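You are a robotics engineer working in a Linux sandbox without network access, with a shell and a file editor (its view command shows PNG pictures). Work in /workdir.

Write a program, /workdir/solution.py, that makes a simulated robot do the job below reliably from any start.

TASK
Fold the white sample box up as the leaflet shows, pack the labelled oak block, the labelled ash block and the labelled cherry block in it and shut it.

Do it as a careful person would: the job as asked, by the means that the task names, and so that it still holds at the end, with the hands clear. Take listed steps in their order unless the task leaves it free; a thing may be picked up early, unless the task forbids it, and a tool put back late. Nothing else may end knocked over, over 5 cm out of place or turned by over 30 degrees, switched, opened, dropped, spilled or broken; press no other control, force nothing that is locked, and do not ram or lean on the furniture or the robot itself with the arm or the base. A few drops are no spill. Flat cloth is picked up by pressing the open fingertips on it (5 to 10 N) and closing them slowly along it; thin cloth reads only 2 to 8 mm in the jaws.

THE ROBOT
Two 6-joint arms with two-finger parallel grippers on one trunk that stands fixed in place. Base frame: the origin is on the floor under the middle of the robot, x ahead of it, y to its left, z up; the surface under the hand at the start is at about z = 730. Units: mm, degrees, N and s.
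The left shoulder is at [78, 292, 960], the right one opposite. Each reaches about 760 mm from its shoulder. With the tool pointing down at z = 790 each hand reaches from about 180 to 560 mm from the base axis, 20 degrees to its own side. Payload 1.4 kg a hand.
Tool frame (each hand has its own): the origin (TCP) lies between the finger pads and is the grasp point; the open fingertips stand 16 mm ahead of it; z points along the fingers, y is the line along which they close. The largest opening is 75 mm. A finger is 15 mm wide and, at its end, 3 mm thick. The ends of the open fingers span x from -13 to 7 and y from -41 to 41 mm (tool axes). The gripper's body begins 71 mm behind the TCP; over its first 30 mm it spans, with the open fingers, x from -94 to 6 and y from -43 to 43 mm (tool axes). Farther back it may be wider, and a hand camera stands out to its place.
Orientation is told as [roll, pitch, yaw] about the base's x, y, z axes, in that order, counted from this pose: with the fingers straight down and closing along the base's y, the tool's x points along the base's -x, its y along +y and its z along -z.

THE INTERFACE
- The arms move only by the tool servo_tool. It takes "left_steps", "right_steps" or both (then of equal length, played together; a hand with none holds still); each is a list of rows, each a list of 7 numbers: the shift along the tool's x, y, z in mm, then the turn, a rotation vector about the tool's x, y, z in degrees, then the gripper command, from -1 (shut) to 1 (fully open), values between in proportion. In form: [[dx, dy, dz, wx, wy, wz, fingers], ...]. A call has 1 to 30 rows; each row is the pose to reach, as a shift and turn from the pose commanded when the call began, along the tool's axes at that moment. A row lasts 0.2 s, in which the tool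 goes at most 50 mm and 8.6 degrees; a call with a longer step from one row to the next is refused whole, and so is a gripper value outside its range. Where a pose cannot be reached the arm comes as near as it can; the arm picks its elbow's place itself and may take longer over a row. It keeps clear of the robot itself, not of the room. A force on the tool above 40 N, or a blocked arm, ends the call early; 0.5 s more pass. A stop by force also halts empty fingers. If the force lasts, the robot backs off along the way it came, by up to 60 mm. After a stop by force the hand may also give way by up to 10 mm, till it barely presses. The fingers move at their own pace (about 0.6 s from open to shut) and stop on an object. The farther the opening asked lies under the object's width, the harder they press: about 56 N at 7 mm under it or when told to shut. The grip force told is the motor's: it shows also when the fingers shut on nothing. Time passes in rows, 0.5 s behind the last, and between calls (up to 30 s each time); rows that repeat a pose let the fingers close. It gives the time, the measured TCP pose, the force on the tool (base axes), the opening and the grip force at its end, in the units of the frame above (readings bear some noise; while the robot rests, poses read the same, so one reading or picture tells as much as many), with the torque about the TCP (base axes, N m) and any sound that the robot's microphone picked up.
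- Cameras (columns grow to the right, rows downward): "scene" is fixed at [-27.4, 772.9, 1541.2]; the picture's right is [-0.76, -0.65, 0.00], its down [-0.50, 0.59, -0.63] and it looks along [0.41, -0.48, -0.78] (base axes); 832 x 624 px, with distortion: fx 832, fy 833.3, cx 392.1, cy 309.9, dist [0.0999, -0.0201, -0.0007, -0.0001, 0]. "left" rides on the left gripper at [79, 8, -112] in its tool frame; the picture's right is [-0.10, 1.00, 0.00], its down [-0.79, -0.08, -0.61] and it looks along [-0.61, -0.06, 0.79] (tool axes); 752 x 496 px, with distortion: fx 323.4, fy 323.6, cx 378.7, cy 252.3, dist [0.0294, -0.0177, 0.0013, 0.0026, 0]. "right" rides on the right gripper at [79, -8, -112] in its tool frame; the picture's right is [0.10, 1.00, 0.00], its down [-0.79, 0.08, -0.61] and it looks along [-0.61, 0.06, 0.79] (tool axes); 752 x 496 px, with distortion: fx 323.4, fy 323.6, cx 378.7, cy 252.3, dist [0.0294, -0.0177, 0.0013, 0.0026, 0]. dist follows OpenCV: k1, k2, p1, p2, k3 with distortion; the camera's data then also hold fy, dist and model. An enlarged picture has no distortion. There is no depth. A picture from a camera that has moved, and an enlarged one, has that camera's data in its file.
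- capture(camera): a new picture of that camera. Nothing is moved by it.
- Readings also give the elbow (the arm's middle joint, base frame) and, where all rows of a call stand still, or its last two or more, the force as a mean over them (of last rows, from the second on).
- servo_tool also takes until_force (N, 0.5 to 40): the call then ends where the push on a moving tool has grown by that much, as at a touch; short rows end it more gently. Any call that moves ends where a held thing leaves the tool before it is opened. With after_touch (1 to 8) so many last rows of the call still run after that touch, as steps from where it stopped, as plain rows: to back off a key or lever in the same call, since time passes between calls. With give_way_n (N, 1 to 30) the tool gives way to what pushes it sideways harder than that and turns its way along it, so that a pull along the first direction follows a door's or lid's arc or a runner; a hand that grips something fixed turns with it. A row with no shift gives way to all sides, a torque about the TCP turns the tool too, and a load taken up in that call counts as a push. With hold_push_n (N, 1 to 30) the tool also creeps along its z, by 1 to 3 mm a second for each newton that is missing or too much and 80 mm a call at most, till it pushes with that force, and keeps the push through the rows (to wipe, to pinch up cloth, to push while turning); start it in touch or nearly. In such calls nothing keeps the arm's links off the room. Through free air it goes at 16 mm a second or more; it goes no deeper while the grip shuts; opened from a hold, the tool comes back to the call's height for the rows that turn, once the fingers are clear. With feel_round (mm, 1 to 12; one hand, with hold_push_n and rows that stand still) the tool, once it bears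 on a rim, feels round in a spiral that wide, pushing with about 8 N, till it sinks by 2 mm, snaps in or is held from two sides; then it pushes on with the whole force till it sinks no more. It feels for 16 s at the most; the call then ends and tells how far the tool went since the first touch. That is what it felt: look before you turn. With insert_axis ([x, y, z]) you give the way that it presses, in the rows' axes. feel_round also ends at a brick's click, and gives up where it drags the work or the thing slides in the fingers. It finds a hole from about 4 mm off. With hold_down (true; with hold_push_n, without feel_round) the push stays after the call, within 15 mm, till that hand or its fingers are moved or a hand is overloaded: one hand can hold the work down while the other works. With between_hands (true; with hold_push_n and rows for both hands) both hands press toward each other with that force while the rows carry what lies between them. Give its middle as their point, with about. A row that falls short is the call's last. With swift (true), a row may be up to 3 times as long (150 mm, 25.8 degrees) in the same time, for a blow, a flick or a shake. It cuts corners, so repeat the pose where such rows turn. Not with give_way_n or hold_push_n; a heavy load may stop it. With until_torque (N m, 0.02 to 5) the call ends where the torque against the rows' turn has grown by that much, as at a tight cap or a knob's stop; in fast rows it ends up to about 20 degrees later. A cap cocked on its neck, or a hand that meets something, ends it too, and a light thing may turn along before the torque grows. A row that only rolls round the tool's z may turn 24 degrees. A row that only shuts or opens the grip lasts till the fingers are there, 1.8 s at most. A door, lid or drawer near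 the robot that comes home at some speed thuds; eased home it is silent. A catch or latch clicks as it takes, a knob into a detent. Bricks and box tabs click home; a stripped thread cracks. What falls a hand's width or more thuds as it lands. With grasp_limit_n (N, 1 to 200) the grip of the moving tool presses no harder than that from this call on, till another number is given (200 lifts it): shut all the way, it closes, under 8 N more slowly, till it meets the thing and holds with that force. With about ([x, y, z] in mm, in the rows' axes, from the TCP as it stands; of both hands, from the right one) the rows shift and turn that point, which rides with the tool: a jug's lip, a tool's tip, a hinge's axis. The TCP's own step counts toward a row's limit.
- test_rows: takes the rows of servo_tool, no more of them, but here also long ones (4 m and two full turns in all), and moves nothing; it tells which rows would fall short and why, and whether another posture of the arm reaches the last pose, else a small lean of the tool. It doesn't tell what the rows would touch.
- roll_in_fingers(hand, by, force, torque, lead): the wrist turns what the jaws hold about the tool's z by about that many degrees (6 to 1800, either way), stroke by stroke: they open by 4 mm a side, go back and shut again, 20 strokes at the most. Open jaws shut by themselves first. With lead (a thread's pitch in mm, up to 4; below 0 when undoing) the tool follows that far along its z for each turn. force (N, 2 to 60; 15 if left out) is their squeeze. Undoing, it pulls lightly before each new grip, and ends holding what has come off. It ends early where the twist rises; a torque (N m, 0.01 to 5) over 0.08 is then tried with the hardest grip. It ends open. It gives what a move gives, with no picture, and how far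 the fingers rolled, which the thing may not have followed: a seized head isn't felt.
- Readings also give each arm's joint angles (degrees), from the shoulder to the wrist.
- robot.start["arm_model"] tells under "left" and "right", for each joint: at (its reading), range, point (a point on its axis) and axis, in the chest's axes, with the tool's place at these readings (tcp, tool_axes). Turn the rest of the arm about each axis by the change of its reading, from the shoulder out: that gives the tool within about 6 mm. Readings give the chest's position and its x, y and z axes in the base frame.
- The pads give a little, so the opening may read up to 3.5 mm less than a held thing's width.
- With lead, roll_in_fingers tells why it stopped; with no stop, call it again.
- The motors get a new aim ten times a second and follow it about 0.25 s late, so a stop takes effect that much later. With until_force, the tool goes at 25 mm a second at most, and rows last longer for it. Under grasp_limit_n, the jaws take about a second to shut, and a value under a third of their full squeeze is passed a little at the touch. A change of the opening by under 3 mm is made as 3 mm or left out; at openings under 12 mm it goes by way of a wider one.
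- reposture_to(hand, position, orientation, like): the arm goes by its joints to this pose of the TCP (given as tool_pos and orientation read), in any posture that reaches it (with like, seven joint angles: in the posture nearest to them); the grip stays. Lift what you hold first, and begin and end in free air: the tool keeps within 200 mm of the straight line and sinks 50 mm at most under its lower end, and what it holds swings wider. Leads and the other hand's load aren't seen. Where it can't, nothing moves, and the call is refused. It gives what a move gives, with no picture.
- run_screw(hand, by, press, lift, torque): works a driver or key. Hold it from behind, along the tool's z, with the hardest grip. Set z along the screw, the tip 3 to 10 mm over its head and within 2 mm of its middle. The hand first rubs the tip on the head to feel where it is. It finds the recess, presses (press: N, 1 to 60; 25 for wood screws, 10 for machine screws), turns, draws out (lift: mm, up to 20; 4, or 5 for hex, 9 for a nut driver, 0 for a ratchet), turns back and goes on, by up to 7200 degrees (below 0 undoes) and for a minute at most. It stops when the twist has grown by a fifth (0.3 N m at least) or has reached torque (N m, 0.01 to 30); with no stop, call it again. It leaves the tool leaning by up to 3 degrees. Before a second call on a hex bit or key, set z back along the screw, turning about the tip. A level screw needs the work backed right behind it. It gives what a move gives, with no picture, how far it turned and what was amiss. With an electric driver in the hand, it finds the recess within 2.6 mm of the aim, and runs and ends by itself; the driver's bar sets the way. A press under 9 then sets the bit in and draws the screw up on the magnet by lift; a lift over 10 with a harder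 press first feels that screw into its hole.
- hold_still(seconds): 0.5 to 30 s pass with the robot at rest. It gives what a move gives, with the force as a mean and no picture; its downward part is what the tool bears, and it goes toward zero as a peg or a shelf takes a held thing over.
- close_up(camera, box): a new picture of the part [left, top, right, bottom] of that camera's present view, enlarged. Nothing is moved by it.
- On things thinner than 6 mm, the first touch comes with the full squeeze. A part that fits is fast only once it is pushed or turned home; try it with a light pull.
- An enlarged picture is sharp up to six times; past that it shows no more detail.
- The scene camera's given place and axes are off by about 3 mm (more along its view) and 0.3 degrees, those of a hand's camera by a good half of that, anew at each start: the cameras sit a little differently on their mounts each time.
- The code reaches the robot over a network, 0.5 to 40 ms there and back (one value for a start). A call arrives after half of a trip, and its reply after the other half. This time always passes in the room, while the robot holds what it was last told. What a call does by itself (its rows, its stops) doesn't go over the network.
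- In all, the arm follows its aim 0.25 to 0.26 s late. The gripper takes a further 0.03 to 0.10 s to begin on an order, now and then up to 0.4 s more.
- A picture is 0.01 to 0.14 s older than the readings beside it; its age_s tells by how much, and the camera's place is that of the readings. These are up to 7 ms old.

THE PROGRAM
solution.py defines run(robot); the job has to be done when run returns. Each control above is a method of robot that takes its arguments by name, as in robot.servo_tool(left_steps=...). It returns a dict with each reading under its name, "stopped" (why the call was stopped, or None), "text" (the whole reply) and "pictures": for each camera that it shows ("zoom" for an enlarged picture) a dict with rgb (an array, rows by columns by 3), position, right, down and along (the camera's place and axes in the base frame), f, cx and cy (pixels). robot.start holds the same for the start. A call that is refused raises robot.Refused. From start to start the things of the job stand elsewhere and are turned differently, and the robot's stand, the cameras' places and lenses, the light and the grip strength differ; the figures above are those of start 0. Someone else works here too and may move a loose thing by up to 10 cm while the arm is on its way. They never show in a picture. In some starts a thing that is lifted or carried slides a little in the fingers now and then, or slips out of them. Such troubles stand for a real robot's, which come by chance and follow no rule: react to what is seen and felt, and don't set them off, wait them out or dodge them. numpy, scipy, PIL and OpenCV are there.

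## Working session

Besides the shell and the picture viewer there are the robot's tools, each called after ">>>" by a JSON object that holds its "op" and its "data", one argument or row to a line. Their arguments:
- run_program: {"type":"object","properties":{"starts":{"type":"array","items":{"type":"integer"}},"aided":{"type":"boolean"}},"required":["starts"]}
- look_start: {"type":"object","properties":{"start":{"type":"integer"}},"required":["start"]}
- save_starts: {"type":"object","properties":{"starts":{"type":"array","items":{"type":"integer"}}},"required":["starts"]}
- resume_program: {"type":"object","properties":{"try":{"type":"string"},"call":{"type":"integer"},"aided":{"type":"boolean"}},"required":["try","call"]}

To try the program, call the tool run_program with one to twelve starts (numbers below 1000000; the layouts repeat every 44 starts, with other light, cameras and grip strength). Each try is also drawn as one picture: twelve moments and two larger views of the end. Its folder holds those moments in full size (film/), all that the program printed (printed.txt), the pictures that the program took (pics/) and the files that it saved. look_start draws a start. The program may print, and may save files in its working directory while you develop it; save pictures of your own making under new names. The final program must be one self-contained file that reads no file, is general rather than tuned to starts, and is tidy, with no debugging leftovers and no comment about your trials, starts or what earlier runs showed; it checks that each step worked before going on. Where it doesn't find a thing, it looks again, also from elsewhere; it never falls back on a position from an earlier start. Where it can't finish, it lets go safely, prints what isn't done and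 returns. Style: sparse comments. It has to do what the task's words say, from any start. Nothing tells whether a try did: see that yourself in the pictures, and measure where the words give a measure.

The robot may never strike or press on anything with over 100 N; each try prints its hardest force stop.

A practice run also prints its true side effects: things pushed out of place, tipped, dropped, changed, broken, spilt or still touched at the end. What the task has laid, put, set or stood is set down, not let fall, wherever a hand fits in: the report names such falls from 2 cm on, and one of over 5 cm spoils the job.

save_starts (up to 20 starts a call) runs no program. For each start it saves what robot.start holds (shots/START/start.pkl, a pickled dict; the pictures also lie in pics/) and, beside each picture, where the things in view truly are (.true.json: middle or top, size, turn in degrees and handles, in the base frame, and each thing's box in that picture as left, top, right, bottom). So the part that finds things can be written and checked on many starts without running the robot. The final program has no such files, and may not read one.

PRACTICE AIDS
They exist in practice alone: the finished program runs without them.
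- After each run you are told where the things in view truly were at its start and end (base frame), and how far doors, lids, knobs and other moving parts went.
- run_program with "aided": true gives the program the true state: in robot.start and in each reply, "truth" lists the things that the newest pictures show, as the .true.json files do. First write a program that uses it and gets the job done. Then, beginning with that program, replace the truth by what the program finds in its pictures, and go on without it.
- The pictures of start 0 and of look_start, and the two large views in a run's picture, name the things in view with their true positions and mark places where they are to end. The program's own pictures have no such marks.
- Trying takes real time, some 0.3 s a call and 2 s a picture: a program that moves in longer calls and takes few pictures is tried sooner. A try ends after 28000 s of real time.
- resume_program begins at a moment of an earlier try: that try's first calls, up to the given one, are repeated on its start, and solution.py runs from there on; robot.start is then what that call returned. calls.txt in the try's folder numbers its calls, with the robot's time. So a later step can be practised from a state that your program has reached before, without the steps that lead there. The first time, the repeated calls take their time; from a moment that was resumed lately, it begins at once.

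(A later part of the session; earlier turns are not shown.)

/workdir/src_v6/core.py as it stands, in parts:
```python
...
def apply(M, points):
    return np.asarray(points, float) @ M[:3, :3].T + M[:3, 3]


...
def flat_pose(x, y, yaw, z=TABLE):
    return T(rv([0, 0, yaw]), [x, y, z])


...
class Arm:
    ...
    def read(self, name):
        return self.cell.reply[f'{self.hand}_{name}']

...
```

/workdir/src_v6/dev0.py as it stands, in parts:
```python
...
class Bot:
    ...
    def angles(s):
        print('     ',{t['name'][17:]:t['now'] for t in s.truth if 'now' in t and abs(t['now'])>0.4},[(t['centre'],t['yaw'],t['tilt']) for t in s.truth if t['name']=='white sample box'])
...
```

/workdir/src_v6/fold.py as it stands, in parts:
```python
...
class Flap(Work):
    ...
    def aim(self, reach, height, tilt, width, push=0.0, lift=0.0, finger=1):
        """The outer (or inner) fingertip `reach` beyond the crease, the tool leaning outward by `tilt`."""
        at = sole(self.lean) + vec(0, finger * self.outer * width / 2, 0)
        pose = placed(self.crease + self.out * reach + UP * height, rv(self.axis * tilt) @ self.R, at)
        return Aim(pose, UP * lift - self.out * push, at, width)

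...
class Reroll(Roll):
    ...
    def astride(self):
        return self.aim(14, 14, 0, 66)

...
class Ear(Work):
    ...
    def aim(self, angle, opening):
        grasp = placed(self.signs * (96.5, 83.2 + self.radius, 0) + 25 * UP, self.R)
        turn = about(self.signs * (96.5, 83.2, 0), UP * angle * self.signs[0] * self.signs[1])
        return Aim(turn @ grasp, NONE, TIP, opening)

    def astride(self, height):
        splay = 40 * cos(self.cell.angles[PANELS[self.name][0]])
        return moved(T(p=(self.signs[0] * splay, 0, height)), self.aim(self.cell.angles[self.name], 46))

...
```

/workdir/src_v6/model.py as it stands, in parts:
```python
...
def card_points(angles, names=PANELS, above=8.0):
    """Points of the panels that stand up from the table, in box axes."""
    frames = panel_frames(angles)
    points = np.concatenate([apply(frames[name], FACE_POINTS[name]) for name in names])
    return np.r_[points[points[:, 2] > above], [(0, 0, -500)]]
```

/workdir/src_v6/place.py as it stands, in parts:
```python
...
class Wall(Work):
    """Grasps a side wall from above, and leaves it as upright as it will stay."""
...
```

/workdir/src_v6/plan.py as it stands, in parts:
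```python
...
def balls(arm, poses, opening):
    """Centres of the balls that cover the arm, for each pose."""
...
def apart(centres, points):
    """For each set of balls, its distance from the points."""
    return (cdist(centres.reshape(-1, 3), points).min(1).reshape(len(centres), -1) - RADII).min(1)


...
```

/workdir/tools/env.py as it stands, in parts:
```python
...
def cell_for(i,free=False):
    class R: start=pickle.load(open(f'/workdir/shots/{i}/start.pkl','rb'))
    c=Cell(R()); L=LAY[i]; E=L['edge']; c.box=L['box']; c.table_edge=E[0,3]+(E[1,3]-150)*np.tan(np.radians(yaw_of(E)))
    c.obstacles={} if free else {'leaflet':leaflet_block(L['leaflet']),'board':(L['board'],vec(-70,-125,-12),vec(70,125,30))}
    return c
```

```bash
cd /workdir; for d in runs/089_start*; do echo "== $d"; grep -A6 'DO Ear back' $d/log.txt | grep -E 'DO Ear|check' | cut -c1-150 | sed 's/hold.*//; s/check p[0-9]* t[0-9]* sup [0-9]* [0-9.]* err \[[^]]*\]//'; done 2>&1 | head -90
```

```text
== runs/089_start10
233 DO Ear back ear+ left [-1.0, 0.0] score 21 
262  be+~91.4+-0.6 side+~83.0+-0.5 | side+=84 be+=91 
331 DO Ear back ear- left [1.0, 0.0] score 24 
360  be-~94.1+-0.8 side-~83.5+-0.3 | side-=82 be-=93 
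== runs/089_start11
223 DO Ear back ear+ left [-1.0, 0.0] score 25 
254  be+~90.2+-0.5 side+~82.0+-0.7 | side+=83 be+=90 
302 DO Ear back ear- left [1.0, 0.0] score 26 
330  be-~93.1+-0.9 side-~83.0+-0.4 | side-=82 be-=92 
== runs/089_start14
327 DO Ear back ear+ left [-1.0, 0.0] score 18 
358  be+~86.7+-0.6 side+~83.5+-0.3 | side+=84 be+=86 BAD inner:7/0
409 DO Ear back ear- left [1.0, 0.0] score 24 
438  be-~93.6+-0.9 side-~83.4+-0.3 | side-=82 be-=92 
== runs/089_start16
239 DO Ear back ear+ left [-1.0, -12.0] score 15 
270  be+~80.3+-0.7 side+~82.7+-0.5 | side+=83 be+=79 box(466, 111, 36, 0) 
338 DO Ear back ear- left [1.0, -12.0] score 23 
367  be-~92.6+-0.9 side-~84.6+-0.3 | side-=82 be-=92 
== runs/089_start19
243 DO Ear back ear+ left [-1.0, -12.0] score 15 
272  be+~79.5+-0.6 side+~83.0+-0.5 | side+=83 be+=79 box(378, 105, 40, 0) 
272 DO Ear back ear+ left [-1.0, -12.0] score 13 
303  be+~80.6+-0.6 side+~81.4+-0.4 | front=0 be+=80 box(376, 104, 41, 0) 
372 DO Ear back ear- left [1.0, 0.0] score 23 
400  be-~92.2+-1.1 side-~84.1+-0.3 | side-=82 be-=92 
== runs/089_start23
249 DO Ear back ear+ left [-1.0, -12.0] score 15 
276  be+~77.3+-0.6 side+~81.7+-0.6 | be+=76 box(463, 99, 37, 0) 
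276 DO Ear back ear+ left [-1.0, -12.0] score 15 
305  be+~80.3+-0.8 side+~76.9+-0.4 | front=0 be+=80 box(462, 96, 38, 0) 
354 DO Ear back ear- left [1.0, -12.0] score 23 
383  be-~93.3+-0.8 side-~83.0+-0.3 | side-=82 be-=93 
== runs/089_start26
299 DO Ear back ear+ left [-1.0, 0.0] score 21 
326  be+~91.8+-0.7 side+~82.5+-0.6 | be+=91 BAD side+:83/89
377 DO Ear back ear- left [1.0, 0.0] score 24 
407  be-~92.9+-0.9 side-~83.5+-0.3 | side-=82 be-=92 front=0 
== runs/089_start3
217 DO Ear back ear+ left [-1.0, 0.0] score 26 
246  be+~91.8+-0.6 side+~83.1+-0.5 | side+=84 be+=91 
295 DO Ear back ear- left [1.0, 0.0] score 25 
324  be-~94.0+-0.9 side-~83.7+-0.3 | side-=82 front=-1 be-=93 
== runs/089_start34
224 DO Ear back ear+ left [-1.0, 0.0] score 26 
253  be+~90.2+-0.5 side+~83.3+-0.4 | side+=84 be+=90 
299 DO Ear back ear- left [1.0, 0.0] score 26 
328  be-~93.7+-0.8 side-~83.1+-0.3 | back=0 side-=82 be-=93 
== runs/089_start41
200 DO Ear back ear+ left [-1.0, 0.0] score 25 
229  be+~91.2+-0.6 side+~83.0+-0.4 | side+=83 be+=91 
278 DO Ear back ear- left [1.0, 0.0] score 26 
307  be-~93.3+-0.9 side-~83.1+-0.3 | side-=82 be-=93 
== runs/089_start5
197 DO Ear back ear+ left [-1.0, 0.0] score 25 
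226  be+~90.7+-0.6 side+~83.0+-0.5 | side+=84 be+=90 
275 DO Ear back ear- left [1.0, -12.0] score 23 
305  be-~93.1+-0.8 side-~82.6+-0.3 | side-=82 be-=93 
== runs/089_start8
216 DO Ear back ear+ left [-1.0, 0.0] score 25 
244  be+~91.6+-0.7 side+~82.6+-0.5 | side+=83 be+=91 
293 DO Ear back ear- left [1.0, 0.0] score 24 
324  be-~93.2+-0.9 side-~84.4+-0.4 | front=0 side-=83 be-=93 
```

```bash
cd /workdir; for d in runs/089_start*; do echo "== $d"; grep -E 'carry|DO Wall|be[+-]=' $d/log.txt | awk '/carry|DO Wall/{print $0} !/carry|DO Wall/{s=""; for(i=1;i<=NF;i++) if($i ~ /^be[+-]=/) s=s" "$i; print $1, s}' | cut -c1-70 | tr '\n' ';'; echo; done 2>&1 | head -90
```

```text
== runs/089_start10
110  be+=-17;120  be+=-4;120   carry left side+ (0, -1, 0) 28 1.0;223  be-=-10;233  be-=-1;253  be+=158;262  be+=91;262   carry left side+ (0, -1, 0) 27 1.0;312   carry left side+ (0, -1, 0) 27 1.0;351  be-=164;360  be-=93;360   carry left side+ (0, -1, 0) 27 1.0;476 DO Wall side- left [0.0, -1.0, 0.0] score 24 at [347.  85.  13.];493   carry left side+ (0, -1, 0) 27 1.0;661   carry left side- (0, -1, 0) 27 1.0;796   carry left side- (0, -1, 0) 27 1.0;
== runs/089_start11
107  be+=-14;117  be+=-1;117   carry left side+ (0, -1, 0) 27 1.0;183   carry left side- (0, -1, 0) 28 1.0;213  be-=-9;223  be-=-1;245  be+=154;254  be+=90;254   carry left side+ (0, 1, 0) 27 1.0;321  be-=163;330  be-=92;330   carry left side+ (0, -1, 0) 26 1.0;454 DO Wall side+ left [0.0, -1.0, 0.0] score 26 at [406. 130.   0.];471 DO Wall side- left [0.0, -1.0, 0.0] score 28 at [402. 131.   0.];488   carry left side- (0, -1, 0) 28 1.0;585   carry left side+ (35, -1, 0) 26 1.0;702   carry left side+ (0, -1, 0) 28 1.0;762  be-=95;913   carry left side+ (0, -1, 0) 28 1.0;
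== runs/089_start14
186   carry left side- (0, 1, 0) 27 1.0;216  be-=-9;225  be-=-1;225   carry left side- (0, 1, 0) 26 1.0;298  be+=-16;308  be+=-4;308   carry left side+ (0, 1, 15) 25 1.0;349  be+=147;358  be+=86;358   carry left side+ (0, -1, 0) 27 1.0;429  be-=164;438  be-=92;467   carry left side+ (0, 1, 0) 27 1.0;558 DO Wall side+ left [0.0, -1.0, 0.0] score 26 at [430. 179. -20.];575 DO Wall side- left [0.0, 1.0, -30.0] score 13 at [429. 180. -20.];591  be-=96;591   carry left side+ (0, -1, 0) 15 1.0;752   carry left side+ (0, -1, 0) 27 1.0;907   carry left side+ (0, 1, 0) 27 1.0;1063   carry left side+ (0, 1, 0) 27 1.0;1097  be+=89;1107  be+=86;1107   carry left side+ (0, -1, 0) 28 1.0;1150  be+=90;
== runs/089_start16
114   carry left side- (0, -1, 0) 27 1.0;145  be-=-10;155  be-=-1;155   carry left side- (0, -1, 0) 27 1.0;229  be+=-14;239  be+=-1;261  be+=136;270  be+=79;270   carry left side+ (0, -1, 30) 24 1.0;320   carry left side+ (0, -1, 30) 24 1.0;358  be-=164;367  be-=92;467 DO Wall side+ left [0.0, -1.0, 30.0] score 23 at [408.  54.  -3.];483 DO Wall side- left [0.0, -1.0, -30.0] score 13 at [402.  57.  -2.];501   carry left side+ (0, -1, 30) 23 1.0;690   carry left side- (0, -1, 0) 27 1.0;842   carry left side- (0, 1, 0) 27 1.0;1040  be+=82;1050  be+=79;1256  be+=88;1258  be+=82;1266  be+=79;1297   carry left side+ (0, 1, 0) 27 1.0;1438   carry left side+ (0, -1, 0) 28 1.0;1458   carry left side+ (0, -1, 0) 28 1.0;
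== runs/089_start19
125  be+=-13;135  be+=-1;158   carry left side+ (0, -1, 0) 28 1.0;233  be-=-11;243  be-=-1;263  be+=136;272  be+=79;294  be+=135;303  be+=80;303   carry left side+ (0, -1, 0) 28 1.0;352   carry left side+ (0, -1, 0) 27 1.0;391  be-=164;400  be-=92;400   carry left side+ (0, -1, 0) 27 1.0;520 DO Wall side+ left [0.0, -1.0, 0.0] score 28 at [368. 108.  14.];536 DO Wall side- left [0.0, -1.0, 0.0] score 27 at [367. 109.  14.];697   carry left side- (0, -1, 0) 28 1.0;858   carry left side+ (0, -1, 15) 25 1.0;976   carry left side+ (0, -1, 0) 27 1.0;1046  be+=90;
== runs/089_start23
128  be-=-8;138  be-=-1;138   carry left side- (0, -1, 0) 27 1.0;239  be+=-14;249  be+=-1;267  be+=132;276  be+=76;296  be+=135;305  be+=80;305   carry left side+ (0, -1, 30) 23 1.0;374  be-=165;383  be-=93;383   carry left side+ (0, -1, 30) 23 1.0;496 DO Wall side+ left [0.0, -1.0, 15.0] score 25 at [404.  50.   9.];512 DO Wall side- left [0.0, -1.0, 30.0] score 13 at [405.  48.   9.];529   carry left side+ (0, -1, 30) 24 1.0;670   carry left side- (0, -1, 0) 27 1.0;879   carry left side- (0, 1, 0) 27 1.0;1043  be+=89;
== runs/089_start26
154   carry left side- (0, -1, 0) 27 1.0;184  be-=-10;193  be-=-1;193   carry left side- (0, -1, 0) 27 1.0;289  be+=-14;299  be+=-1;317  be+=156;326  be+=91;326   carry left side+ (0, -1, 15) 25 1.0;398  be-=164;407  be-=92;437   carry left side+ (0, -1, 0) 27 1.0;531 DO Wall side+ left [0.0, 1.0, 0.0] score 27 at [400. 197. -17.];546 DO Wall side- left [0.0, 1.0, -30.0] score 13 at [395. 198. -18.];562  be-=95;562   carry left side+ (0, -1, 0) 27 1.0;733   carry left side+ (0, -1, 0) 27 1.0;869   carry left side+ (0, 1, 0) 27 1.0;
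== runs/089_start3
103  be+=-15;113  be+=-1;113   carry left side+ (0, -1, 0) 28 1.0;177   carry left side+ (0, -1, 0) 28 1.0;207  be-=-11;217  be-=-1;237  be+=160;246  be+=91;246   carry left side- (0, -1, 0) 28 1.0;315  be-=164;324  be-=93;351   carry left side- (0, -1, 0) 28 1.0;442 DO Wall side+ left [0.0, -1.0, 0.0] score 27 at [410. 158.   9.];459 DO Wall side- left [0.0, -1.0, 0.0] score 28 at [401. 159.   9.];476   carry left side- (0, -1, 0) 27 1.0;666   carry left side- (0, -1, 0) 28 1.0;829   carry left side- (0, -1, 0) 27 1.0;
== runs/089_start34
108  be+=-18;118  be+=-6;118   carry left side+ (0, -1, 0) 28 1.0;185   carry left side+ (0, -1, 0) 28 1.0;214  be-=-8;224  be-=-1;244  be+=154;253  be+=90;253   carry left side+ (0, -1, 0) 28 1.0;319  be-=164;328  be-=93;328   carry left side+ (0, -1, 0) 28 1.0;375   carry left side+ (0, -1, 0) 28 1.0;464 DO Wall side+ left [0.0, -1.0, 0.0] score 28 at [341. 149.  18.];481 DO Wall side- left [-35.0, -1.0, 0.0] score 23 at [335. 149.  17.];498   carry left side+ (0, -1, 0) 28 1.0;651   carry left side+ (0, -1, 0) 28 1.0;
== runs/089_start41
108  be-=-9;118  be-=-1;118   carry left side- (-35, -1, 0) 25 1.0;190  be+=-14;200  be+=-1;220  be+=156;229  be+=91;229   carry left side+ (0, -1, 15) 25 1.0;298  be-=165;307  be-=93;307   carry left side+ (0, -1, 15) 26 1.0;424 DO Wall side+ left [0.0, -1.0, 15.0] score 26 at [392.  84.  15.];441 DO Wall side- left [0.0, -1.0, 30.0] score 13 at [384.  83.  15.];457   carry left side+ (0, -1, 0) 26 1.0;590   carry left side- (0, -1, 0) 27 1.0;729   carry left side- (0, -1, 0) 27 1.0;
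== runs/089_start5
105  be-=-8;115  be-=-1;115   carry left side- (0, -1, 0) 28 1.0;187  be+=-15;197  be+=-1;217  be+=155;226  be+=90;226   carry left side- (0, -1, 0) 27 1.0;296  be-=164;305  be-=93;401 DO Wall side+ left [35.0, 1.0, -15.0] score 23 at [425.  52.  -4.];417  be+=77;417 DO Wall side- left [0.0, -1.0, 0.0] score 28 at [426.  53.  -3.];434   carry right side- (-35, 1, 0) 25 1.0;616   carry left side- (0, -1, 0) 27 1.0;742   carry left side- (0, -1, 0) 28 1.0;1020  be+=82;1055  be+=88;1194   carry left side- (0, -1, 0) 27 1.0;
== runs/089_start8
100  be+=-14;110  be+=-1;110   carry left side+ (0, -1, 0) 28 1.0;177   carry left side+ (0, -1, 0) 28 1.0;206  be-=-12;216  be-=-1;235  be+=161;244  be+=91;244   carry left side+ (0, -1, 0) 28 1.0;315  be-=165;324  be-=93;354   carry left side+ (0, -1, 0) 28 1.0;445 DO Wall side+ left [0.0, 1.0, 0.0] score 28 at [341. 248.  -9.];462 DO Wall side- left [35.0, 1.0, -30.0] score 2 at [335. 249. -10.];478   carry left side+ (0, -1, 0) 28 1.0;670   carry left side+ (0, -1, 0) 28 1.0;807   carry left side+ (0, 1, 0) 28 1.0;
```

```bash
cd /workdir; sed -n 1,75p src/plan.py; cat tools/env.py; cat tools/fakes.sh; cat tools/fakepack.py | head -60
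```

```text
# ---------------------------------------------------------------- keeping clear

# Balls in tool axes (x, y, z, radius); a finger's y counts outward from its pad.
FINGER = np.array([(1.5, 1, 10, 6), (-3, 3, -3, 9), (-3, 4, -20, 11), (-22, 4, -14, 9), (-5, 9, -42, 14),
                   (-42, 7, -36, 13), (-30, 12, -56, 15), (-66, 10, -52, 13), (-89, 14, -64, 15), (-44, 12, -74, 15),
                   (-3, 15, -57, 13)])
HOUSING = np.array([(x, y, -75, 22) for x in (-10, -44, -78) for y in (-24, 24)]
                   + [(-44, 0, z, 33) for z in (-112, -145, -175)]
                   + [(5, 0, -122, 13), (32, 0, -122, 12), (58, 0, -122, 12), (87, 0, -123, 19)])
HAND = np.r_[FINGER, FINGER * vec(1, -1, 1, 1), HOUSING][:, :3]
SPREAD = np.outer(np.repeat([0.5, -0.5, 0], [len(FINGER), len(FINGER), len(HOUSING)]), [0, 1, 0])
RADII = np.r_[FINGER[:, 3], FINGER[:, 3], HOUSING[:, 3], 34, 36, 36, 44, 42, 42, 42, 42, 46, 42, 42]
BERTH = RADII + np.r_[np.zeros(len(HAND) + 3), 0, 8, 16, 26, 36, 45, 45, 45]  # what the other arm has to keep off
TIPS = [0, 1, len(FINGER), len(FINGER) + 1]
PLATFORM = vec(-300, -440, 795), vec(175, 440, 868)


def balls(arm, poses, opening):
    """Centres of the balls that cover the arm, for each pose."""
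    own = HAND + np.multiply.outer(opening, SPREAD)
    shoulder, elbow, knuckle, wrist, across = arm.kin.shape(poses)[2]
    links = ([wrist + 74 * across, (2 * wrist + knuckle) / 3 + 66 * across, (2 * wrist + knuckle) / 3 - 10 * across]
             + [knuckle + (elbow - knuckle) * k for k in np.linspace(0, 1, 6)]
             + [elbow + (shoulder - elbow) * k for k in (0.25, 0.5)])
    return np.concatenate([own @ poses[:, :3, :3].transpose(0, 2, 1) + poses[:, None, :3, 3], np.stack(links, 1)], 1)


def outside(points, low, high):
    d = np.maximum(low - points, points - high)
    return np.linalg.norm(np.maximum(d, 0), axis=-1) + np.minimum(d.max(-1), 0)


def apart(centres, points):
    """For each set of balls, its distance from the points."""
    return (cdist(centres.reshape(-1, 3), points).min(1).reshape(len(centres), -1) - RADII).min(1)


def between(centres, others):
    """For each set of balls, its distance from all sets of the other arm."""
    distances = cdist(centres.reshape(-1, 3), others.reshape(-1, 3)) - np.tile(BERTH, len(others))
    return (distances.min(1).reshape(len(centres), -1) - BERTH).min(1)


def bulk(arm, q=None):
    """The arm's balls in that posture, or as it stands."""
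    return balls(arm, arm.kin.pose((arm.q if q is None else q) + arm.offset)[None], arm.opening)


def body_room(arm, centres):
    """How far the balls are from the robot's platform, and the hand from its own shoulder and upper arm."""
    hand, shoulder = centres[:, :len(HAND)], arm.kin.points[0] * (1, 1, 0)
    own = np.concatenate([centres[:, -2:], np.broadcast_to(shoulder + np.outer((890, 960), UP), (len(centres), 2, 3))], 1)
    near = np.linalg.norm(hand[:, :, None] - own[:, None], axis=-1) - RADII[:len(HAND), None] - (42, 42, 58, 70)
    return np.minimum((outside(centres, *PLATFORM) - RADII).min(1), near.min((1, 2)))


def room(cell, arm, poses, opening, at_block=False):
    """For each pose, how far the arm is from its limits and from the fixed things."""
    centres = balls(arm, poses, opening)
    margins = [2 * arm.kin.inverse(poses)[1], body_room(arm, centres),
               np.delete(centres[..., 2] - RADII - TABLE, TIPS, 1).min(1) * 3]
    if not at_block:
        # A finger that came down on card beyond the table's edge would tip the box off.
        margins.append(np.maximum(centres[:, TIPS, 0] - cell.table_edge - 15, 4 * (centres[:, TIPS, 2] - TABLE - 23)).min(1))
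    for name, (frame, low, high) in cell.obstacles.items():
        if not (at_block and name == 'board'):
            margins.append((outside(apply(inv(frame), centres), low, high) - RADII).min(1))
    return np.min(margins, 0)


def loaded(cell, arm, aims):
    """Room for the stacked aims and for the poses commanded to exert their forces, and how far those lead."""
    q = arm.kin.inverse(aims.pose)[0] - arm.offset
    led = arm.kin.pose(q + arm.kin.torques(q, aims.force, aims.at) / STIFFNESS)
# offline planning helpers: exec(open('tools/env.py').read()); c=cell_for(layout)
import pickle,os,sys,time
os.chdir('/tmp'); exec(open('/workdir/solution.py').read()); LOG=sys.stdout; LAY=pickle.load(open('/workdir/layouts.pkl','rb'))
def cell_for(i,free=False):
    class R: start=pickle.load(open(f'/workdir/shots/{i}/start.pkl','rb'))
    c=Cell(R()); L=LAY[i]; E=L['edge']; c.box=L['box']; c.table_edge=E[0,3]+(E[1,3]-150)*np.tan(np.radians(yaw_of(E)))
    c.obstacles={} if free else {'leaflet':leaflet_block(L['leaflet']),'board':(L['board'],vec(-70,-125,-12),vec(70,125,30))}
    return c
#!/bin/bash
# offline dry run of the given layouts on two CPUs
cd /workdir; export OMP_NUM_THREADS=1 OPENBLAS_NUM_THREADS=1; L=("$@"); A=(); B=(); for i in "${!L[@]}"; do (( i % 2 )) && B+=(${L[$i]}) || A+=(${L[$i]}); done
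python3 tools/fake.py ${A[@]} > /tmp/fa.txt 2>&1 & python3 tools/fake.py ${B[@]} > /tmp/fb.txt 2>&1; wait
cat /tmp/fa.txt /tmp/fb.txt | sed 's/The box is folded.*/OK/; s/Not done: \([a-z]* [a-z]* [a-z]*\).*(/\1 (/' | sort -n | tr '\n' ';'
# dry run of the packing and shutting alone, from a box at a typical place
import sys; src=open('/workdir/tools/fake.py').read()
src=src.replace("G['STEPS'][0]=('find',survey)","""G['STEPS'][0]=('find',survey); del G['STEPS'][1:6]
    def ready(c): c.angles.update({**G['LATCHED'],'back ear+':85.,'back ear-':85.,'wing+':60.,'wing-':60.,'tuck':99.}); c.locked.update(G['LATCHED'])
    G['STEPS'].insert(1,('ready',ready))""")
exec(src)
```

```bash
cd /workdir; cat > /tmp/w.py <<'E'
exec(open('/workdir/tools/env.py').read())
c=cell_for(5,True)
for ears in (0,90):
  c.angles.update({'side+':83,'side-':83,'back ear+':ears,'front ear+':ears*0.8,'back ear-':ears,'front ear-':ears*.8})
  c.box=flat_pose(400,150,0)
  pts=apply(c.box,card_points(c.angles,['back ear+','front ear+']))
  for flip in (1,-1):
    for along in (-35,0,35):
      print(ears,flip,along,[round(min(apart(balls(w.arm,(c.box@a.pose)[None],a.opening),pts)[0] for a in (w.astride(0),w.aim(90,14))),1) for lean in (-30,-15,0,15,30) for w in [Wall(c,c.arms['left'],'side+',along,flip,lean)]])
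E
python3 /tmp/w.py; cat tools/fake.py
```

```text
0 1 -35 [np.float64(1.2), np.float64(20.4), np.float64(42.5), np.float64(38.8), np.float64(28.6)]
0 1 0 [np.float64(-0.7), np.float64(12.6), np.float64(32.0), np.float64(48.3), np.float64(37.7)]
0 1 35 [np.float64(-4.4), np.float64(2.6), np.float64(13.4), np.float64(20.9), np.float64(31.6)]
0 -1 -35 [np.float64(-4.3), np.float64(2.6), np.float64(13.4), np.float64(20.9), np.float64(31.6)]
0 -1 0 [np.float64(-0.7), np.float64(12.6), np.float64(32.0), np.float64(48.3), np.float64(38.6)]
0 -1 35 [np.float64(1.2), np.float64(20.4), np.float64(42.5), np.float64(38.8), np.float64(28.6)]
90 1 -35 [np.float64(-8.2), np.float64(13.7), np.float64(41.1), np.float64(38.8), np.float64(28.6)]
90 1 0 [np.float64(-7.9), np.float64(6.0), np.float64(26.7), np.float64(45.5), np.float64(52.6)]
90 1 35 [np.float64(-1.3), np.float64(-3.6), np.float64(8.2), np.float64(19.9), np.float64(30.5)]
90 -1 -35 [np.float64(-6.9), np.float64(-1.2), np.float64(12.0), np.float64(20.9), np.float64(31.6)]
90 -1 0 [np.float64(-9.4), np.float64(10.4), np.float64(31.2), np.float64(48.3), np.float64(53.6)]
90 -1 35 [np.float64(-1.9), np.float64(19.1), np.float64(42.2), np.float64(38.2), np.float64(24.6)]
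# dry run of solution.py (dev build) with an ideal robot and ideal sight: python3 tools/fake.py layouts...   -> /tmp/fake/N/log.txt
import sys,pickle,numpy as np,time,os
src=open('/workdir/solution.py').read(); LAY=pickle.load(open('/workdir/layouts.pkl','rb'))
def one(i):
    os.makedirs(f'/tmp/fake/{i}',exist_ok=True); os.chdir(f'/tmp/fake/{i}'); G={}; exec(src,G); L=LAY[i]; g=type('g',(),G)
    st=pickle.load(open(f'/workdir/shots/{i}/start.pkl','rb')); blocks=dict(L['blocks'])
    class R:
        Refused=RuntimeError
        def __init__(s): s.start=st; s.r={k:v for k,v in st.items() if k not in('pictures','arm_model')}; s.r["stopped"]=None; s.r["text"]=""
        def servo_tool(s,**kw):
            for h,a in G['SPY'].cell.arms.items():
                rows=kw.get(h+'_steps')
                if rows:
                    s.r[h+'_joint angles']=list(np.insert(a.q,2,0)); o=(rows[-1][6]+1)*37.5; s.r[h+'_opening']=o if o>1.5 else s.thick; n=len(rows)
            s.r["time"]+=0.5+0.2*n
            return dict(s.r)
        thick=2.4
        def __getattr__(s,n): return lambda **kw: {**s.r,'pictures':{}}
    def survey(c):
        E=L['edge']; c.box=L['box']; c.table_edge=E[0,3]+(E[1,3]-150)*np.tan(np.radians(g.yaw_of(E)))
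        c.obstacles={'leaflet':g.leaflet_block(L['leaflet']),'board':(L['board'],g.vec(-70,-125,-12),g.vec(70,125,30))}; g.note('edge',round(c.table_edge),'leaflet',L['leaflet'][:2,3])
    def check(c,*w):
        shown={n for x in w for n in g.family(x)}
        for a in c.arms.values(): g.go_look(c,a,c.card(above=-9)[:-1:6],focus=c.card(shown or g.PANELS,-9)[:-1:3])
    def scout(c,a,spot,earlier=(),radius=130):
        ring=np.arange(0,360,20); g.go_look(c,a,spot+radius*np.c_[g.cos(ring),g.sin(ring),0*ring],earlier,(280,420),(0,28))
        return [g.Block(n,p,1) for n,p in blocks.items() if g.lid_slope(c)<170 and np.linalg.norm((p[:3,3]-spot)[:2])<radius+60]
    pb,db=G['pack_block'],G['drag_block']
    def pack_block(c,a,b,way,grasp): R.thick=41; pb(c,a,b,way,grasp); R.thick=2.4; blocks[b.name]=way[-1]
    def drag_block(c,a,b,o):
        db(c,a,b,o); d=g.apply(a.goal(),g.TIP)-b.pose[:3,3]; d[2]=0; blocks[b.name]=g.T(p=d)@b.pose; g.note('dragged',d,a.goal()[:3,2])
    G.update(check=check,glance=lambda c,a:0,peek=lambda *a:0,scout=scout,sight_block=lambda *a:np.eye(4),pack_block=pack_block,drag_block=drag_block); G['STEPS'][0]=('find',survey)
    def wrap(cls,f):
        r=G[cls].run
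        def run(w):
            R.thick=(48 if getattr(w,'name','')=='inner' else 64) if cls=='Pinch' else 8 if cls=='Roll' else 2.4; r(w); R.thick=2.4; f(w,w.cell.angles)
        G[cls].run=run
    def roll(w,A): A.update(G['LATCHED']); w.cell.heard='click, click'
    wrap('Raise',lambda w,A:A.update(front=20.,top=14.,inner=8.)); wrap('Roll',roll); wrap('Pinch',lambda w,A:A.update({w.name:6. if A[w.name]<3 else 14.})); wrap('Hook',lambda w,A:A.update({w.name:99. if w.name=='tuck' else 82.}))
    wrap('Tilt',lambda w,A:A.update({w.name:82.})); wrap('Nip',lambda w,A:A.update({w.name:60.})); wrap('Ear',lambda w,A:A.update({w.name:.62*(w.over-12)})); wrap('Lift',lambda w,A:A.update(back=25.,lid=11.)); wrap('Push',lambda w,A:A.update(G['lid_angles'](181)))
    print(i,end=' '); G['run'](R()); sys.stdout.flush()
for i in sys.argv[1:]: one(int(i))
```

```bash
cd /workdir; for d in runs/089_start*; do echo "== $d"; awk '/DO Raise/{f=1} f&&/lifted|grasp|stood|deep|bent|^[0-9]+ check|DO Raise|TROUBLE/{print} /== locking/{f=0}' $d/log.txt | sed 's/check p[0-9]* t[0-9]* sup [0-9]* [0-9.]* err \[[^]]*\]//; s/score.*//; s/ p[0-9]* / /' | cut -c1-130 | tail -6; done 2>&1 | head -90
```

```text
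== runs/089_start10
451    lifted g 2.0 56.5 [42.7 81.7] [40.8 82.2] side-=79 fe-=77 front=48 top=7 inner=21 side+=80 fe+=79
454    grasp g 2.2 57.4 [31.7 50.1] [29.7 51.2] side-=77 front=55 top=-1 inner=8
460    stood g 2.2 56.9 [-0.2 62.2] [-2.4 62.2] fe-=89 front=88 top=-3 inner=4 side+=78 fe+=89
465    deep g 2.6 19.7 [15.9 51. ] [13.3 51.2] fe-=84 front=73 top=4 inner=10 fe+=85
467    bent g 3.3 19.1 [45.7 23.8] [42.5 23.2] fe-=76 front=23 top=54 inner=26 fe+=76
476  front~39.1+-0.8 inner~42.0+-6.0 | front=39 top=28 inner=14 
== runs/089_start11
934 DO Raise front right [15.0, 1.0, 0.0, 14.0] 
956    grasp g 3.2 58.0 [42.3 62.1] [39.2 62.8] front=19 inner=71
958    lifted g 1.9 50.5 [44.1 82. ] [42.3 82.4] front=42 top=5 side+=81 inner=34
961    grasp g 0.0 13.8 [13.3 56.1] [13.3 56.1] front=24 top=7 inner=49
961 TROUBLE the front wall is not in the jaws
974  front~11.6+-0.8 inner~56.6+-6.5 | front=14 side+=73 box(321, 101, 19, 0) 
== runs/089_start14
533    lifted g 2.1 54.1 [44.  80.8] [41.9 81.3] side-=79 fe-=76 front=44 top=10 inner=22 side+=80 fe+=76
536    grasp g 7.3 29.4 [-4.1 87.2] [-9.9 91.7] side-=71 fe-=127 front=99 top=-2 inner=-19 side+=74 fe+=136 box(439, 185, -19, 0)
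542    stood g 2.1 54.3 [-12.9  86.8] [-15.  87.] side-=64 fe-=124 front=102 inner=-13 side+=69
547    deep g 2.5 19.2 [10.1 55.6] [ 7.6 55.9] fe-=83 front=76 top=4 inner=5 fe+=84
549    bent g 2.5 19.3 [43.9 26.6] [41.5 26.1] side-=66 fe-=76 front=25 top=38 inner=38 fe+=80
558  front~45.4+-1.5 inner~26.3+-6.7 | front=40 top=18 inner=18 BAD front:45/40 inner:26/36
== runs/089_start16
442    lifted g 1.9 55.9 [42.7 78.2] [40.9 78.6] side-=80 fe-=76 front=44 top=8 inner=23 side+=81 fe+=78
445    grasp g 2.2 56.0 [32.6 46.8] [30.7 47.8] side-=78 front=50 top=1 inner=10 side+=78
451    stood g 2.2 56.0 [ 4.9 60. ] [ 2.7 60. ] side-=76 fe-=86 front=79 fe+=87
456    deep g 2.9 19.9 [17.6 49.6] [14.7 49.8] fe-=82 front=67 top=7 inner=14 fe+=83
458    bent g 3.5 19.1 [45.1 22.1] [41.6 21.4] fe-=76 front=20 top=51 inner=31 fe+=75
467  front~35.7+-1.0 inner~41.3+-6.1 | front=35 top=26 inner=17 
== runs/089_start19
495    lifted g 2.0 60.1 [43.8 79.6] [41.9 80.1] front=46 top=8 side-=79 fe-=77 inner=22 side+=81 fe+=78
498    grasp g 2.0 59.9 [35.1 52.5] [33.4 53.5] front=52 top=0 side-=77 inner=9 side+=78
504    stood g 2.0 61.1 [-0.7 64.5] [-2.7 64.6] front=88 top=-2 fe-=89 inner=3 fe+=89
509    deep g 2.5 20.8 [17.8 53. ] [15.3 53.2] front=70 top=3 fe-=84 inner=13 fe+=84
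511    bent g 2.6 20.7 [48.  25.5] [45.5 25. ] front=23 top=32 fe-=76 inner=46 fe+=76
520  front~38.4+-0.9 inner~37.6+-5.9 | front=39 top=14 inner=23 
== runs/089_start23
471    lifted g 2.0 49.8 [44.4 78.3] [42.4 78.8] side-=79 fe-=76 front=45 top=7 inner=25 side+=76 fe+=73
474    grasp g 2.0 50.6 [35.7 48.9] [34.  49.9] front=49 top=1 inner=12 fe+=75
480    stood g 2.0 49.9 [-4.2 63.5] [-6.2 63.6] side-=76 fe-=90 front=90 top=-3 inner=2 fe+=90
485    deep g 2.8 17.5 [12.2 45.7] [ 9.4 45.9] fe-=86 front=77 top=5 inner=5 fe+=86
487    bent g 5.6 17.6 [38.3 31.2] [32.8 30.1] fe-=76 front=39 top=50 inner=16 fe+=75
496  front~43.9+-1.1 inner~34.1+-6.2 | front=43 top=25 inner=10 
== runs/089_start26
506    lifted g 2.1 57.9 [44.9 79.2] [42.9 79.7] side-=80 fe-=76 front=44 top=6 inner=25 side+=76 fe+=73
509    grasp g 8.1 45.4 [-9.1 92.3] [-15.4  97.3] side-=76 fe-=107 front=94 top=-1 inner=4 fe+=105
515    stood g 5.3 48.9 [-21.6  90.3] [-26.8  90.9] fe-=112 top=6 inner=16 side+=74 fe+=107
520    deep g 2.5 20.2 [ 4.2 80.5] [ 1.8 80.9] side-=74 fe-=90 front=90 top=-1 inner=-6 side+=72 fe+=90
522    bent g 2.5 19.8 [51.3 27.6] [48.9 27. ] fe-=76 front=0 top=10 inner=93 fe+=73
531  front~37.0+-0.9 inner~29.1+-5.5 | front=26 top=4 inner=51 BAD front:37/26 inner:29/54
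== runs/089_start3
417    lifted g 2.0 51.0 [43.4 79.9] [41.5 80.4] side-=79 front=46 inner=23 fe-=77 top=8 side+=79 fe+=76
420    grasp g 2.1 50.6 [34.7 59. ] [32.9 60. ] side-=77 front=50 inner=10 top=1 side+=76 box(410, 159, 10, 0)
426    stood g 2.2 50.7 [13.2 68.3] [11.  68.3] front=62 inner=21 fe-=81 top=8 fe+=81
431    deep g 2.7 17.3 [23.7 47.7] [21.  47.9] front=55 inner=24 fe-=78 fe+=78
433    bent g 2.7 17.8 [43.1 23.2] [40.4 22.7] front=20 inner=48 fe-=76 top=33 fe+=74
442  front~32.2+-0.9 inner~39.6+-6.2 | front=33 inner=24 top=15 
== runs/089_start34
439    lifted g 2.0 52.9 [42.7 78.2] [40.8 78.7] side+=79 front=47 side-=78 top=8 fe+=77 inner=21 fe-=77
442    grasp g 2.1 53.3 [32.5 51.5] [30.7 52.6] side+=77 front=53 top=0 inner=7
448    stood g 2.1 53.3 [-2.3 64.8] [-4.4 64.9] front=90 side-=76 fe+=90 inner=1 fe-=90
453    deep g 2.8 18.2 [18.3 51. ] [15.5 51.2] front=69 top=7 fe+=83 inner=11 fe-=83
455    bent g 3.0 20.3 [46.7 22.4] [43.7 21.8] front=19 top=58 fe+=76 inner=26 fe-=76
464  front~35.4+-1.0 inner~41.8+-6.3 | front=35 top=30 inner=12 
== runs/089_start41
399    lifted g 1.9 54.2 [45.6 79.2] [43.7 79.7] side-=80 fe-=76 front=42 top=9 inner=26 side+=81
402    grasp g 2.3 54.3 [37.5 51.1] [35.5 52.1] front=47 top=2 inner=13 side+=79
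408    stood g 2.3 53.7 [-4.9 66.5] [-7.2 66.6] side-=76 fe-=91 front=91 top=-2 inner=0 side+=77 fe+=91
413    deep g 3.0 18.7 [13.8 47.6] [10.8 47.8] fe-=85 front=74 top=7 inner=5 fe+=85
415    bent g 4.6 17.0 [41.6 25.4] [37.1 24.6] fe-=76 front=29 top=60 inner=15 fe+=76
424  front~39.9+-1.0 inner~38.6+-6.4 | front=39 top=31 inner=9 
== runs/089_start5
376    lifted g 1.9 52.0 [41.6 80.1] [39.8 80.6] side-=78 fe-=77 front=49 top=7 inner=20 side+=80 fe+=79
379    grasp g 2.2 52.0 [32.  50.7] [30.1 51.8] side-=76 front=54 top=0 inner=7 side+=78
385    stood g 2.2 51.8 [ 1.7 62.6] [-0.5 62.7] fe-=88 front=85 inner=5 fe+=88
390    deep g 2.8 18.3 [13.8 46.6] [11.  46.9] fe-=84 front=74 top=7 inner=7 fe+=85
392    bent g 4.7 14.9 [42.1 26. ] [37.5 25.1] fe-=75 front=29 top=57 inner=17 fe+=76
401  front~39.7+-0.6 inner~40.8+-5.6 | front=39 top=30 inner=11 
== runs/089_start8
420    lifted g 1.9 50.8 [44.5 78.8] [42.7 79.2] inner=25 front=44 top=7 fe-=76 side-=80 fe+=74 side+=77
423    grasp g 7.0 50.8 [-6.5 93. ] [-12.   97.3] inner=0 front=94 top=-3 fe-=107 side-=76 fe+=105
429    stood g 5.2 51.1 [-19.2  87.5] [-24.4  88.1] inner=12 top=6 side-=74 fe+=108 side+=75
434    deep g 2.6 16.3 [11.4 71.9] [ 8.8 72.2] inner=4 front=79 top=2 fe-=86 side-=72 fe+=86 side+=72
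436    bent g 2.6 16.6 [52.  18.9] [49.5 18.3] inner=91 front=1 top=12 fe-=76 fe+=74
445  front~23.3+-0.8 inner~54.7+-5.5 | inner=49 front=27 top=3 
```

```bash
cd /workdir; for s in 11 16 3 10 41; do echo "== $s"; awk '/DO Roll/{f++} f==1&&/wipe|hard|down|step|!!/{print} /^[0-9]+ check/{if(f==1)f=2}' runs/089_start$s/log.txt | sed 's/ p[0-9]* / /; s/g [0-9.]* [0-9.]* //' | cut -c1-125 | sed -n '5,17p'; done
```

```text
== 11
534    step [-0.7  1.5 -0.8] [27.5 63.3] [-16.5  73.1] front=90 top=6 fe-=90 inner=40 fe+=90
536    step [-0.6  1.7 -2.1] [23.7 56. ] [-25.2  66.1] front=92 top=11 fe-=98 side+=78 inner=53 fe+=99
538    wipe 0 [22.7 50.4] [-29.   60.9] top=14 fe-=106 inner=60 fe+=108
540    wipe 0 [18.2 47.8] [-30.4  58. ] top=16 inner=66
542    wipe 3 [15.3 46. ] [-30.3  55.7] 
544    wipe 6 [12.4 44.6] [-30.1  53.6] inner=70
546    wipe 9 [10.1 43.9] [-29.6  52.3] side-=79
548    wipe 12 [ 7.6 43. ] [-29.4  50.9] top=18 inner=72
550    wipe 12 [ 3.9 43.2] [-30.   50.6] 
552    wipe 12 [ 3.6 43.7] [-30.2  51.1] side+=80
554    wipe 12 [ 3.5 44.1] [-30.3  51.5] 
556    wipe 12 [ 5.  42.8] [-28.8  50.1] 
558    wipe 12 [ 3.7 42.6] [-30.1  50.1] top=20
== 16
546    step [-1.2  2.4 -2.7] [32.2 61.1] [-11.3  70.5] fe-=85 front=76 top=40 inner=24 fe+=86
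548    step [-1.3  2.2 -3.5] [18.3 53.7] [-31.1  64.6] fe-=104 front=92 fe+=102
550    wipe 0 [16.9 50.5] [-32.6  61.3] inner=30 side+=79
552    wipe 0 [16.2 48.4] [-33.1  59.5] side-=79 fe-=106 inner=32 fe+=104
554    wipe 3 [13.3 46.4] [-33.3  56.6] top=44 inner=36
556    wipe 6 [10.3 43.1] [-33.1  52.8] side-=81 inner=41 side+=81
558    wipe 3 [ 4.  41.8] [-33.8  50.3] side-=83 top=50 side+=83
560    wipe 6 [ 0.4 41.6] [-33.3  49.2] inner=44
562    wipe 9 [ 1.3 40.4] [-32.5  47.7] inner=47
564    wipe 12 [-1.4 39.4] [-32.5  45.7] side-=85 fe-=104 top=48 inner=54 fe+=102
566    wipe 12 [-0.5 38.4] [-31.6  44.3] top=46 inner=59 side+=85
568    wipe 12 [-0.5 38.2] [-31.7  43.5] fe-=102 inner=64 fe+=100
569   !! stopped in row 1 (right hand): the force on the tool passed its limit at 58 
== 3
521    step [-1.7  2.3 -2.2] [30.3 62.8] [-12.9  72.4] front=81 inner=33 fe-=87 top=24 fe+=87
523    step [-1.8  2.2 -3.1] [20.7 56.9] [-28.1  67.9] front=92 inner=37 fe-=95 fe+=95
525    wipe 0 [22.5 55.6] [-29.1  66.6] inner=41
527    wipe 3 [21.9 52.4] [-29.8  63.4] inner=45
529    wipe 1 [21.1 50.9] [-30.8  61.9] inner=48
531    wipe 4 [20.7 44.5] [-31.3  55.4] inner=62
533    wipe 2 [10.3 44.5] [-31.7  53.6] top=31 side+=80
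535    wipe 5 [ 8.1 41.4] [-31.   49.8] side-=81 inner=70
537    wipe 2 [ 1.9 42.2] [-31.3  49.6] inner=75
539    wipe 5 [ 2.7 39. ] [-30.7  46.2] inner=80 side+=82
541    wipe 2 [-2.9 37.5] [-33.4  43.3] inner=85 fe-=93 fe+=93
542   !! stopped in row 3 (right hand): the held thing left the tool; the commanded  
544    wipe 5 [-5.1 26.7] [-33.4  30.9] side-=84 front=89 inner=106 fe-=90 side+=84 fe+=90 box(412, 158, 28, 0)
== 10
538    step [-0.6  1.5 -1.8] [30.3 59.5] [-16.1  69.6] fe-=91 front=86 fe+=89
540    step [-0.8  1.7 -2.6] [24.3 55.4] [-25.9  66.1] fe-=100 front=92 top=38 inner=20 fe+=98
542    wipe 0 [22.6 53.4] [-27.6  63.9] inner=26
544    wipe 3 [21.5 49.6] [-28.9  60.2] side-=79 top=40 inner=32
546    wipe 1 [17.9 47.5] [-29.4  57.6] top=45 side+=81
548    wipe 4 [13.9 42.9] [-30.4  52.4] side-=82 fe-=102 top=48 inner=42
550    wipe 2 [ 6.9 42.7] [-30.5  50.8] top=52 side+=83
552    wipe 5 [ 4.9 40.1] [-29.5  47.3] side-=85 inner=48
554    wipe 2 [ 1.8 38.7] [-29.7  44.8] fe-=98 top=54 inner=55 fe+=95
556    wipe 5 [-0.9 18.5] [-30.5  22.9] side-=88 fe-=89 front=88 top=78 inner=66 side+=88 fe+=89
557   !! stopped in row 4 (right hand): the held thing left the tool; the commanded  
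559    wipe 2 [-1.2 13. ] [-19.9  13.2] top=83 inner=83
561    hard [ 1.2 15.5] [-7.2 15.5] front=90 top=70 inner=110
== 41
500    step [-0.3  1.8 -1.6] [29.8 59.9] [-15.9  69.8] fe-=92 front=87 top=38 inner=16 fe+=91
502    step [-0.4  2.  -2.3] [25.2 55.2] [-24.2  65.6] fe-=100 front=92 top=40 inner=22 fe+=98
504    wipe 0 [24.1 53.1] [-25.4  63.2] side-=79 inner=27
506    wipe 3 [23.4 49.6] [-26.1  59.5] top=43 inner=32
508    wipe 1 [19.3 47.5] [-27.2  57.2] side-=81 top=48 side+=82
510    wipe 4 [16.3 44. ] [-27.3  52.9] side-=83 fe-=102 top=51 inner=38
512    wipe 2 [ 9.7 44.7] [-28.   52.3] top=58 side+=84
514    wipe 5 [ 9.6 42.4] [-28.   49.9] side-=85
516    wipe 8 [ 5.6 13.4] [-27.7  19.1] side-=90 fe-=90 front=88 top=97 inner=51 side+=90 fe+=90
518    wipe 4 [-0.6 13.4] [-22.3  13.9] top=95 inner=64
520    hard [ 1.  17.5] [-7.4 17.6] front=90 top=71 inner=109
536   !!  click, click
```

```bash
cd /workdir; python3 - <<'E'
import re,glob
for d in sorted(glob.glob('runs/089_start*')):
    s=open(d+'/log.txt').read(); A={}
    for k,v in re.findall(r'(\S+)=(-?\d+)',s): A[k]=v
    print(d[5:],A)
E
awk '/DO Roll/{f++} f==1&&/held|ridge|stroked|open|click/{print}' runs/089_start41/log.txt | cut -c1-140|head -12; tail -30 runs/089_start41/printed.txt 2>/dev/null | cut -c1-300
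```

```text
089_start10 {'side+': '88', 'fe+': '89', 'be+': '91', 'side-': '88', 'fe-': '89', 'be-': '93', 'top': '78', 'inner': '102', 'front': '90', 'wing+': '88', 'wing-': '87', 'tuck': '103', 'back': '91', 'lid': '92'}
089_start11 {'side+': '73', 'fe+': '76', 'be+': '90', 'side-': '72', 'fe-': '76', 'be-': '95', 'top': '7', 'inner': '49', 'front': '14'}
089_start14 {'side-': '90', 'fe-': '90', 'be-': '96', 'side+': '90', 'fe+': '90', 'be+': '90', 'front': '90', 'top': '75', 'inner': '104', 'wing+': '87', 'wing-': '87', 'tuck': '103', 'lid': '92', 'back': '90'}
089_start16 {'side-': '92', 'fe-': '90', 'be-': '92', 'side+': '90', 'fe+': '90', 'be+': '79', 'front': '89', 'top': '81', 'inner': '98', 'wing+': '27', 'wing-': '37', 'tuck': '98', 'back': '8', 'lid': '74'}
089_start19 {'side+': '90', 'fe+': '90', 'be+': '90', 'side-': '88', 'fe-': '90', 'be-': '92', 'front': '90', 'inner': '104', 'top': '75', 'wing+': '88', 'wing-': '87', 'tuck': '104', 'back': '90', 'lid': '92'}
089_start23 {'side-': '88', 'be-': '93', 'fe-': '89', 'side+': '88', 'be+': '89', 'fe+': '89', 'front': '90', 'inner': '102', 'top': '78', 'wing+': '88', 'wing-': '87', 'tuck': '102', 'back': '91', 'lid': '92'}
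089_start26 {'side-': '90', 'fe-': '90', 'be-': '95', 'side+': '90', 'fe+': '90', 'be+': '91', 'front': '91', 'inner': '103', 'top': '77', 'wing+': '87', 'wing-': '88', 'tuck': '103', 'back': '90', 'lid': '92'}
089_start3 {'side+': '89', 'be+': '91', 'fe+': '90', 'side-': '89', 'be-': '93', 'fe-': '90', 'front': '89', 'inner': '92', 'top': '87', 'wing+': '87', 'wing-': '87', 'tuck': '103', 'back': '91', 'lid': '92'}
089_start34 {'side+': '89', 'be+': '90', 'fe+': '90', 'side-': '89', 'be-': '93', 'fe-': '90', 'back': '91', 'lid': '92', 'top': '92', 'inner': '87', 'front': '90', 'wing+': '87', 'wing-': '88', 'tuck': '102'}
089_start41 {'side-': '90', 'be-': '93', 'fe-': '90', 'side+': '90', 'be+': '91', 'fe+': '90', 'top': '90', 'inner': '89', 'front': '90', 'wing+': '87', 'wing-': '88', 'tuck': '102', 'back': '91', 'lid': '75'}
089_start5 {'side-': '89', 'fe-': '90', 'be-': '93', 'side+': '88', 'fe+': '90', 'be+': '88', 'front': '90', 'top': '84', 'inner': '95', 'wing+': '26', 'wing-': '34', 'tuck': '82', 'back': '4', 'lid': '39'}
089_start8 {'side+': '89', 'fe+': '90', 'be+': '91', 'side-': '89', 'fe-': '91', 'be-': '93', 'front': '90', 'inner': '100', 'top': '79', 'wing+': '59', 'wing-': '56', 'tuck': '102', 'back': '30', 'lid': '-1'}
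528    held g 8.7 37.9 [-0.2 18. ] [-8.9 18.2] p162  box(393, 136, 20, 1)
533    ridge g 8.4 53.8 [ 0.5 17.6] [-7.9 17.7] p163 
535    stroked g 8.4 54.0 [-0.1 14. ] [-8.5 14. ] p164 
536   !!  click, click
537    stroked g 14.4 0.1 [ 0.4 15.9] [-14.  16.] p165 top=95 inner=85
541    open g 24.3 0.1 [ 7.6 15.6] [-16.7  15.8] p166 
643   !! stopped in row 18 (left hand): the held thing left the tool; the commanded  
644   !! stopped in row 7 (left hand): the held thing left the tool; the commanded p 
690   !! stopped in row 14 (left hand): the held thing left the tool; the commanded  
762    held 41.4 32.5
795    held 41.0 32.9
927    held 41.4 32.3
Not done: shutting the lid (the box is not to be seen).
```

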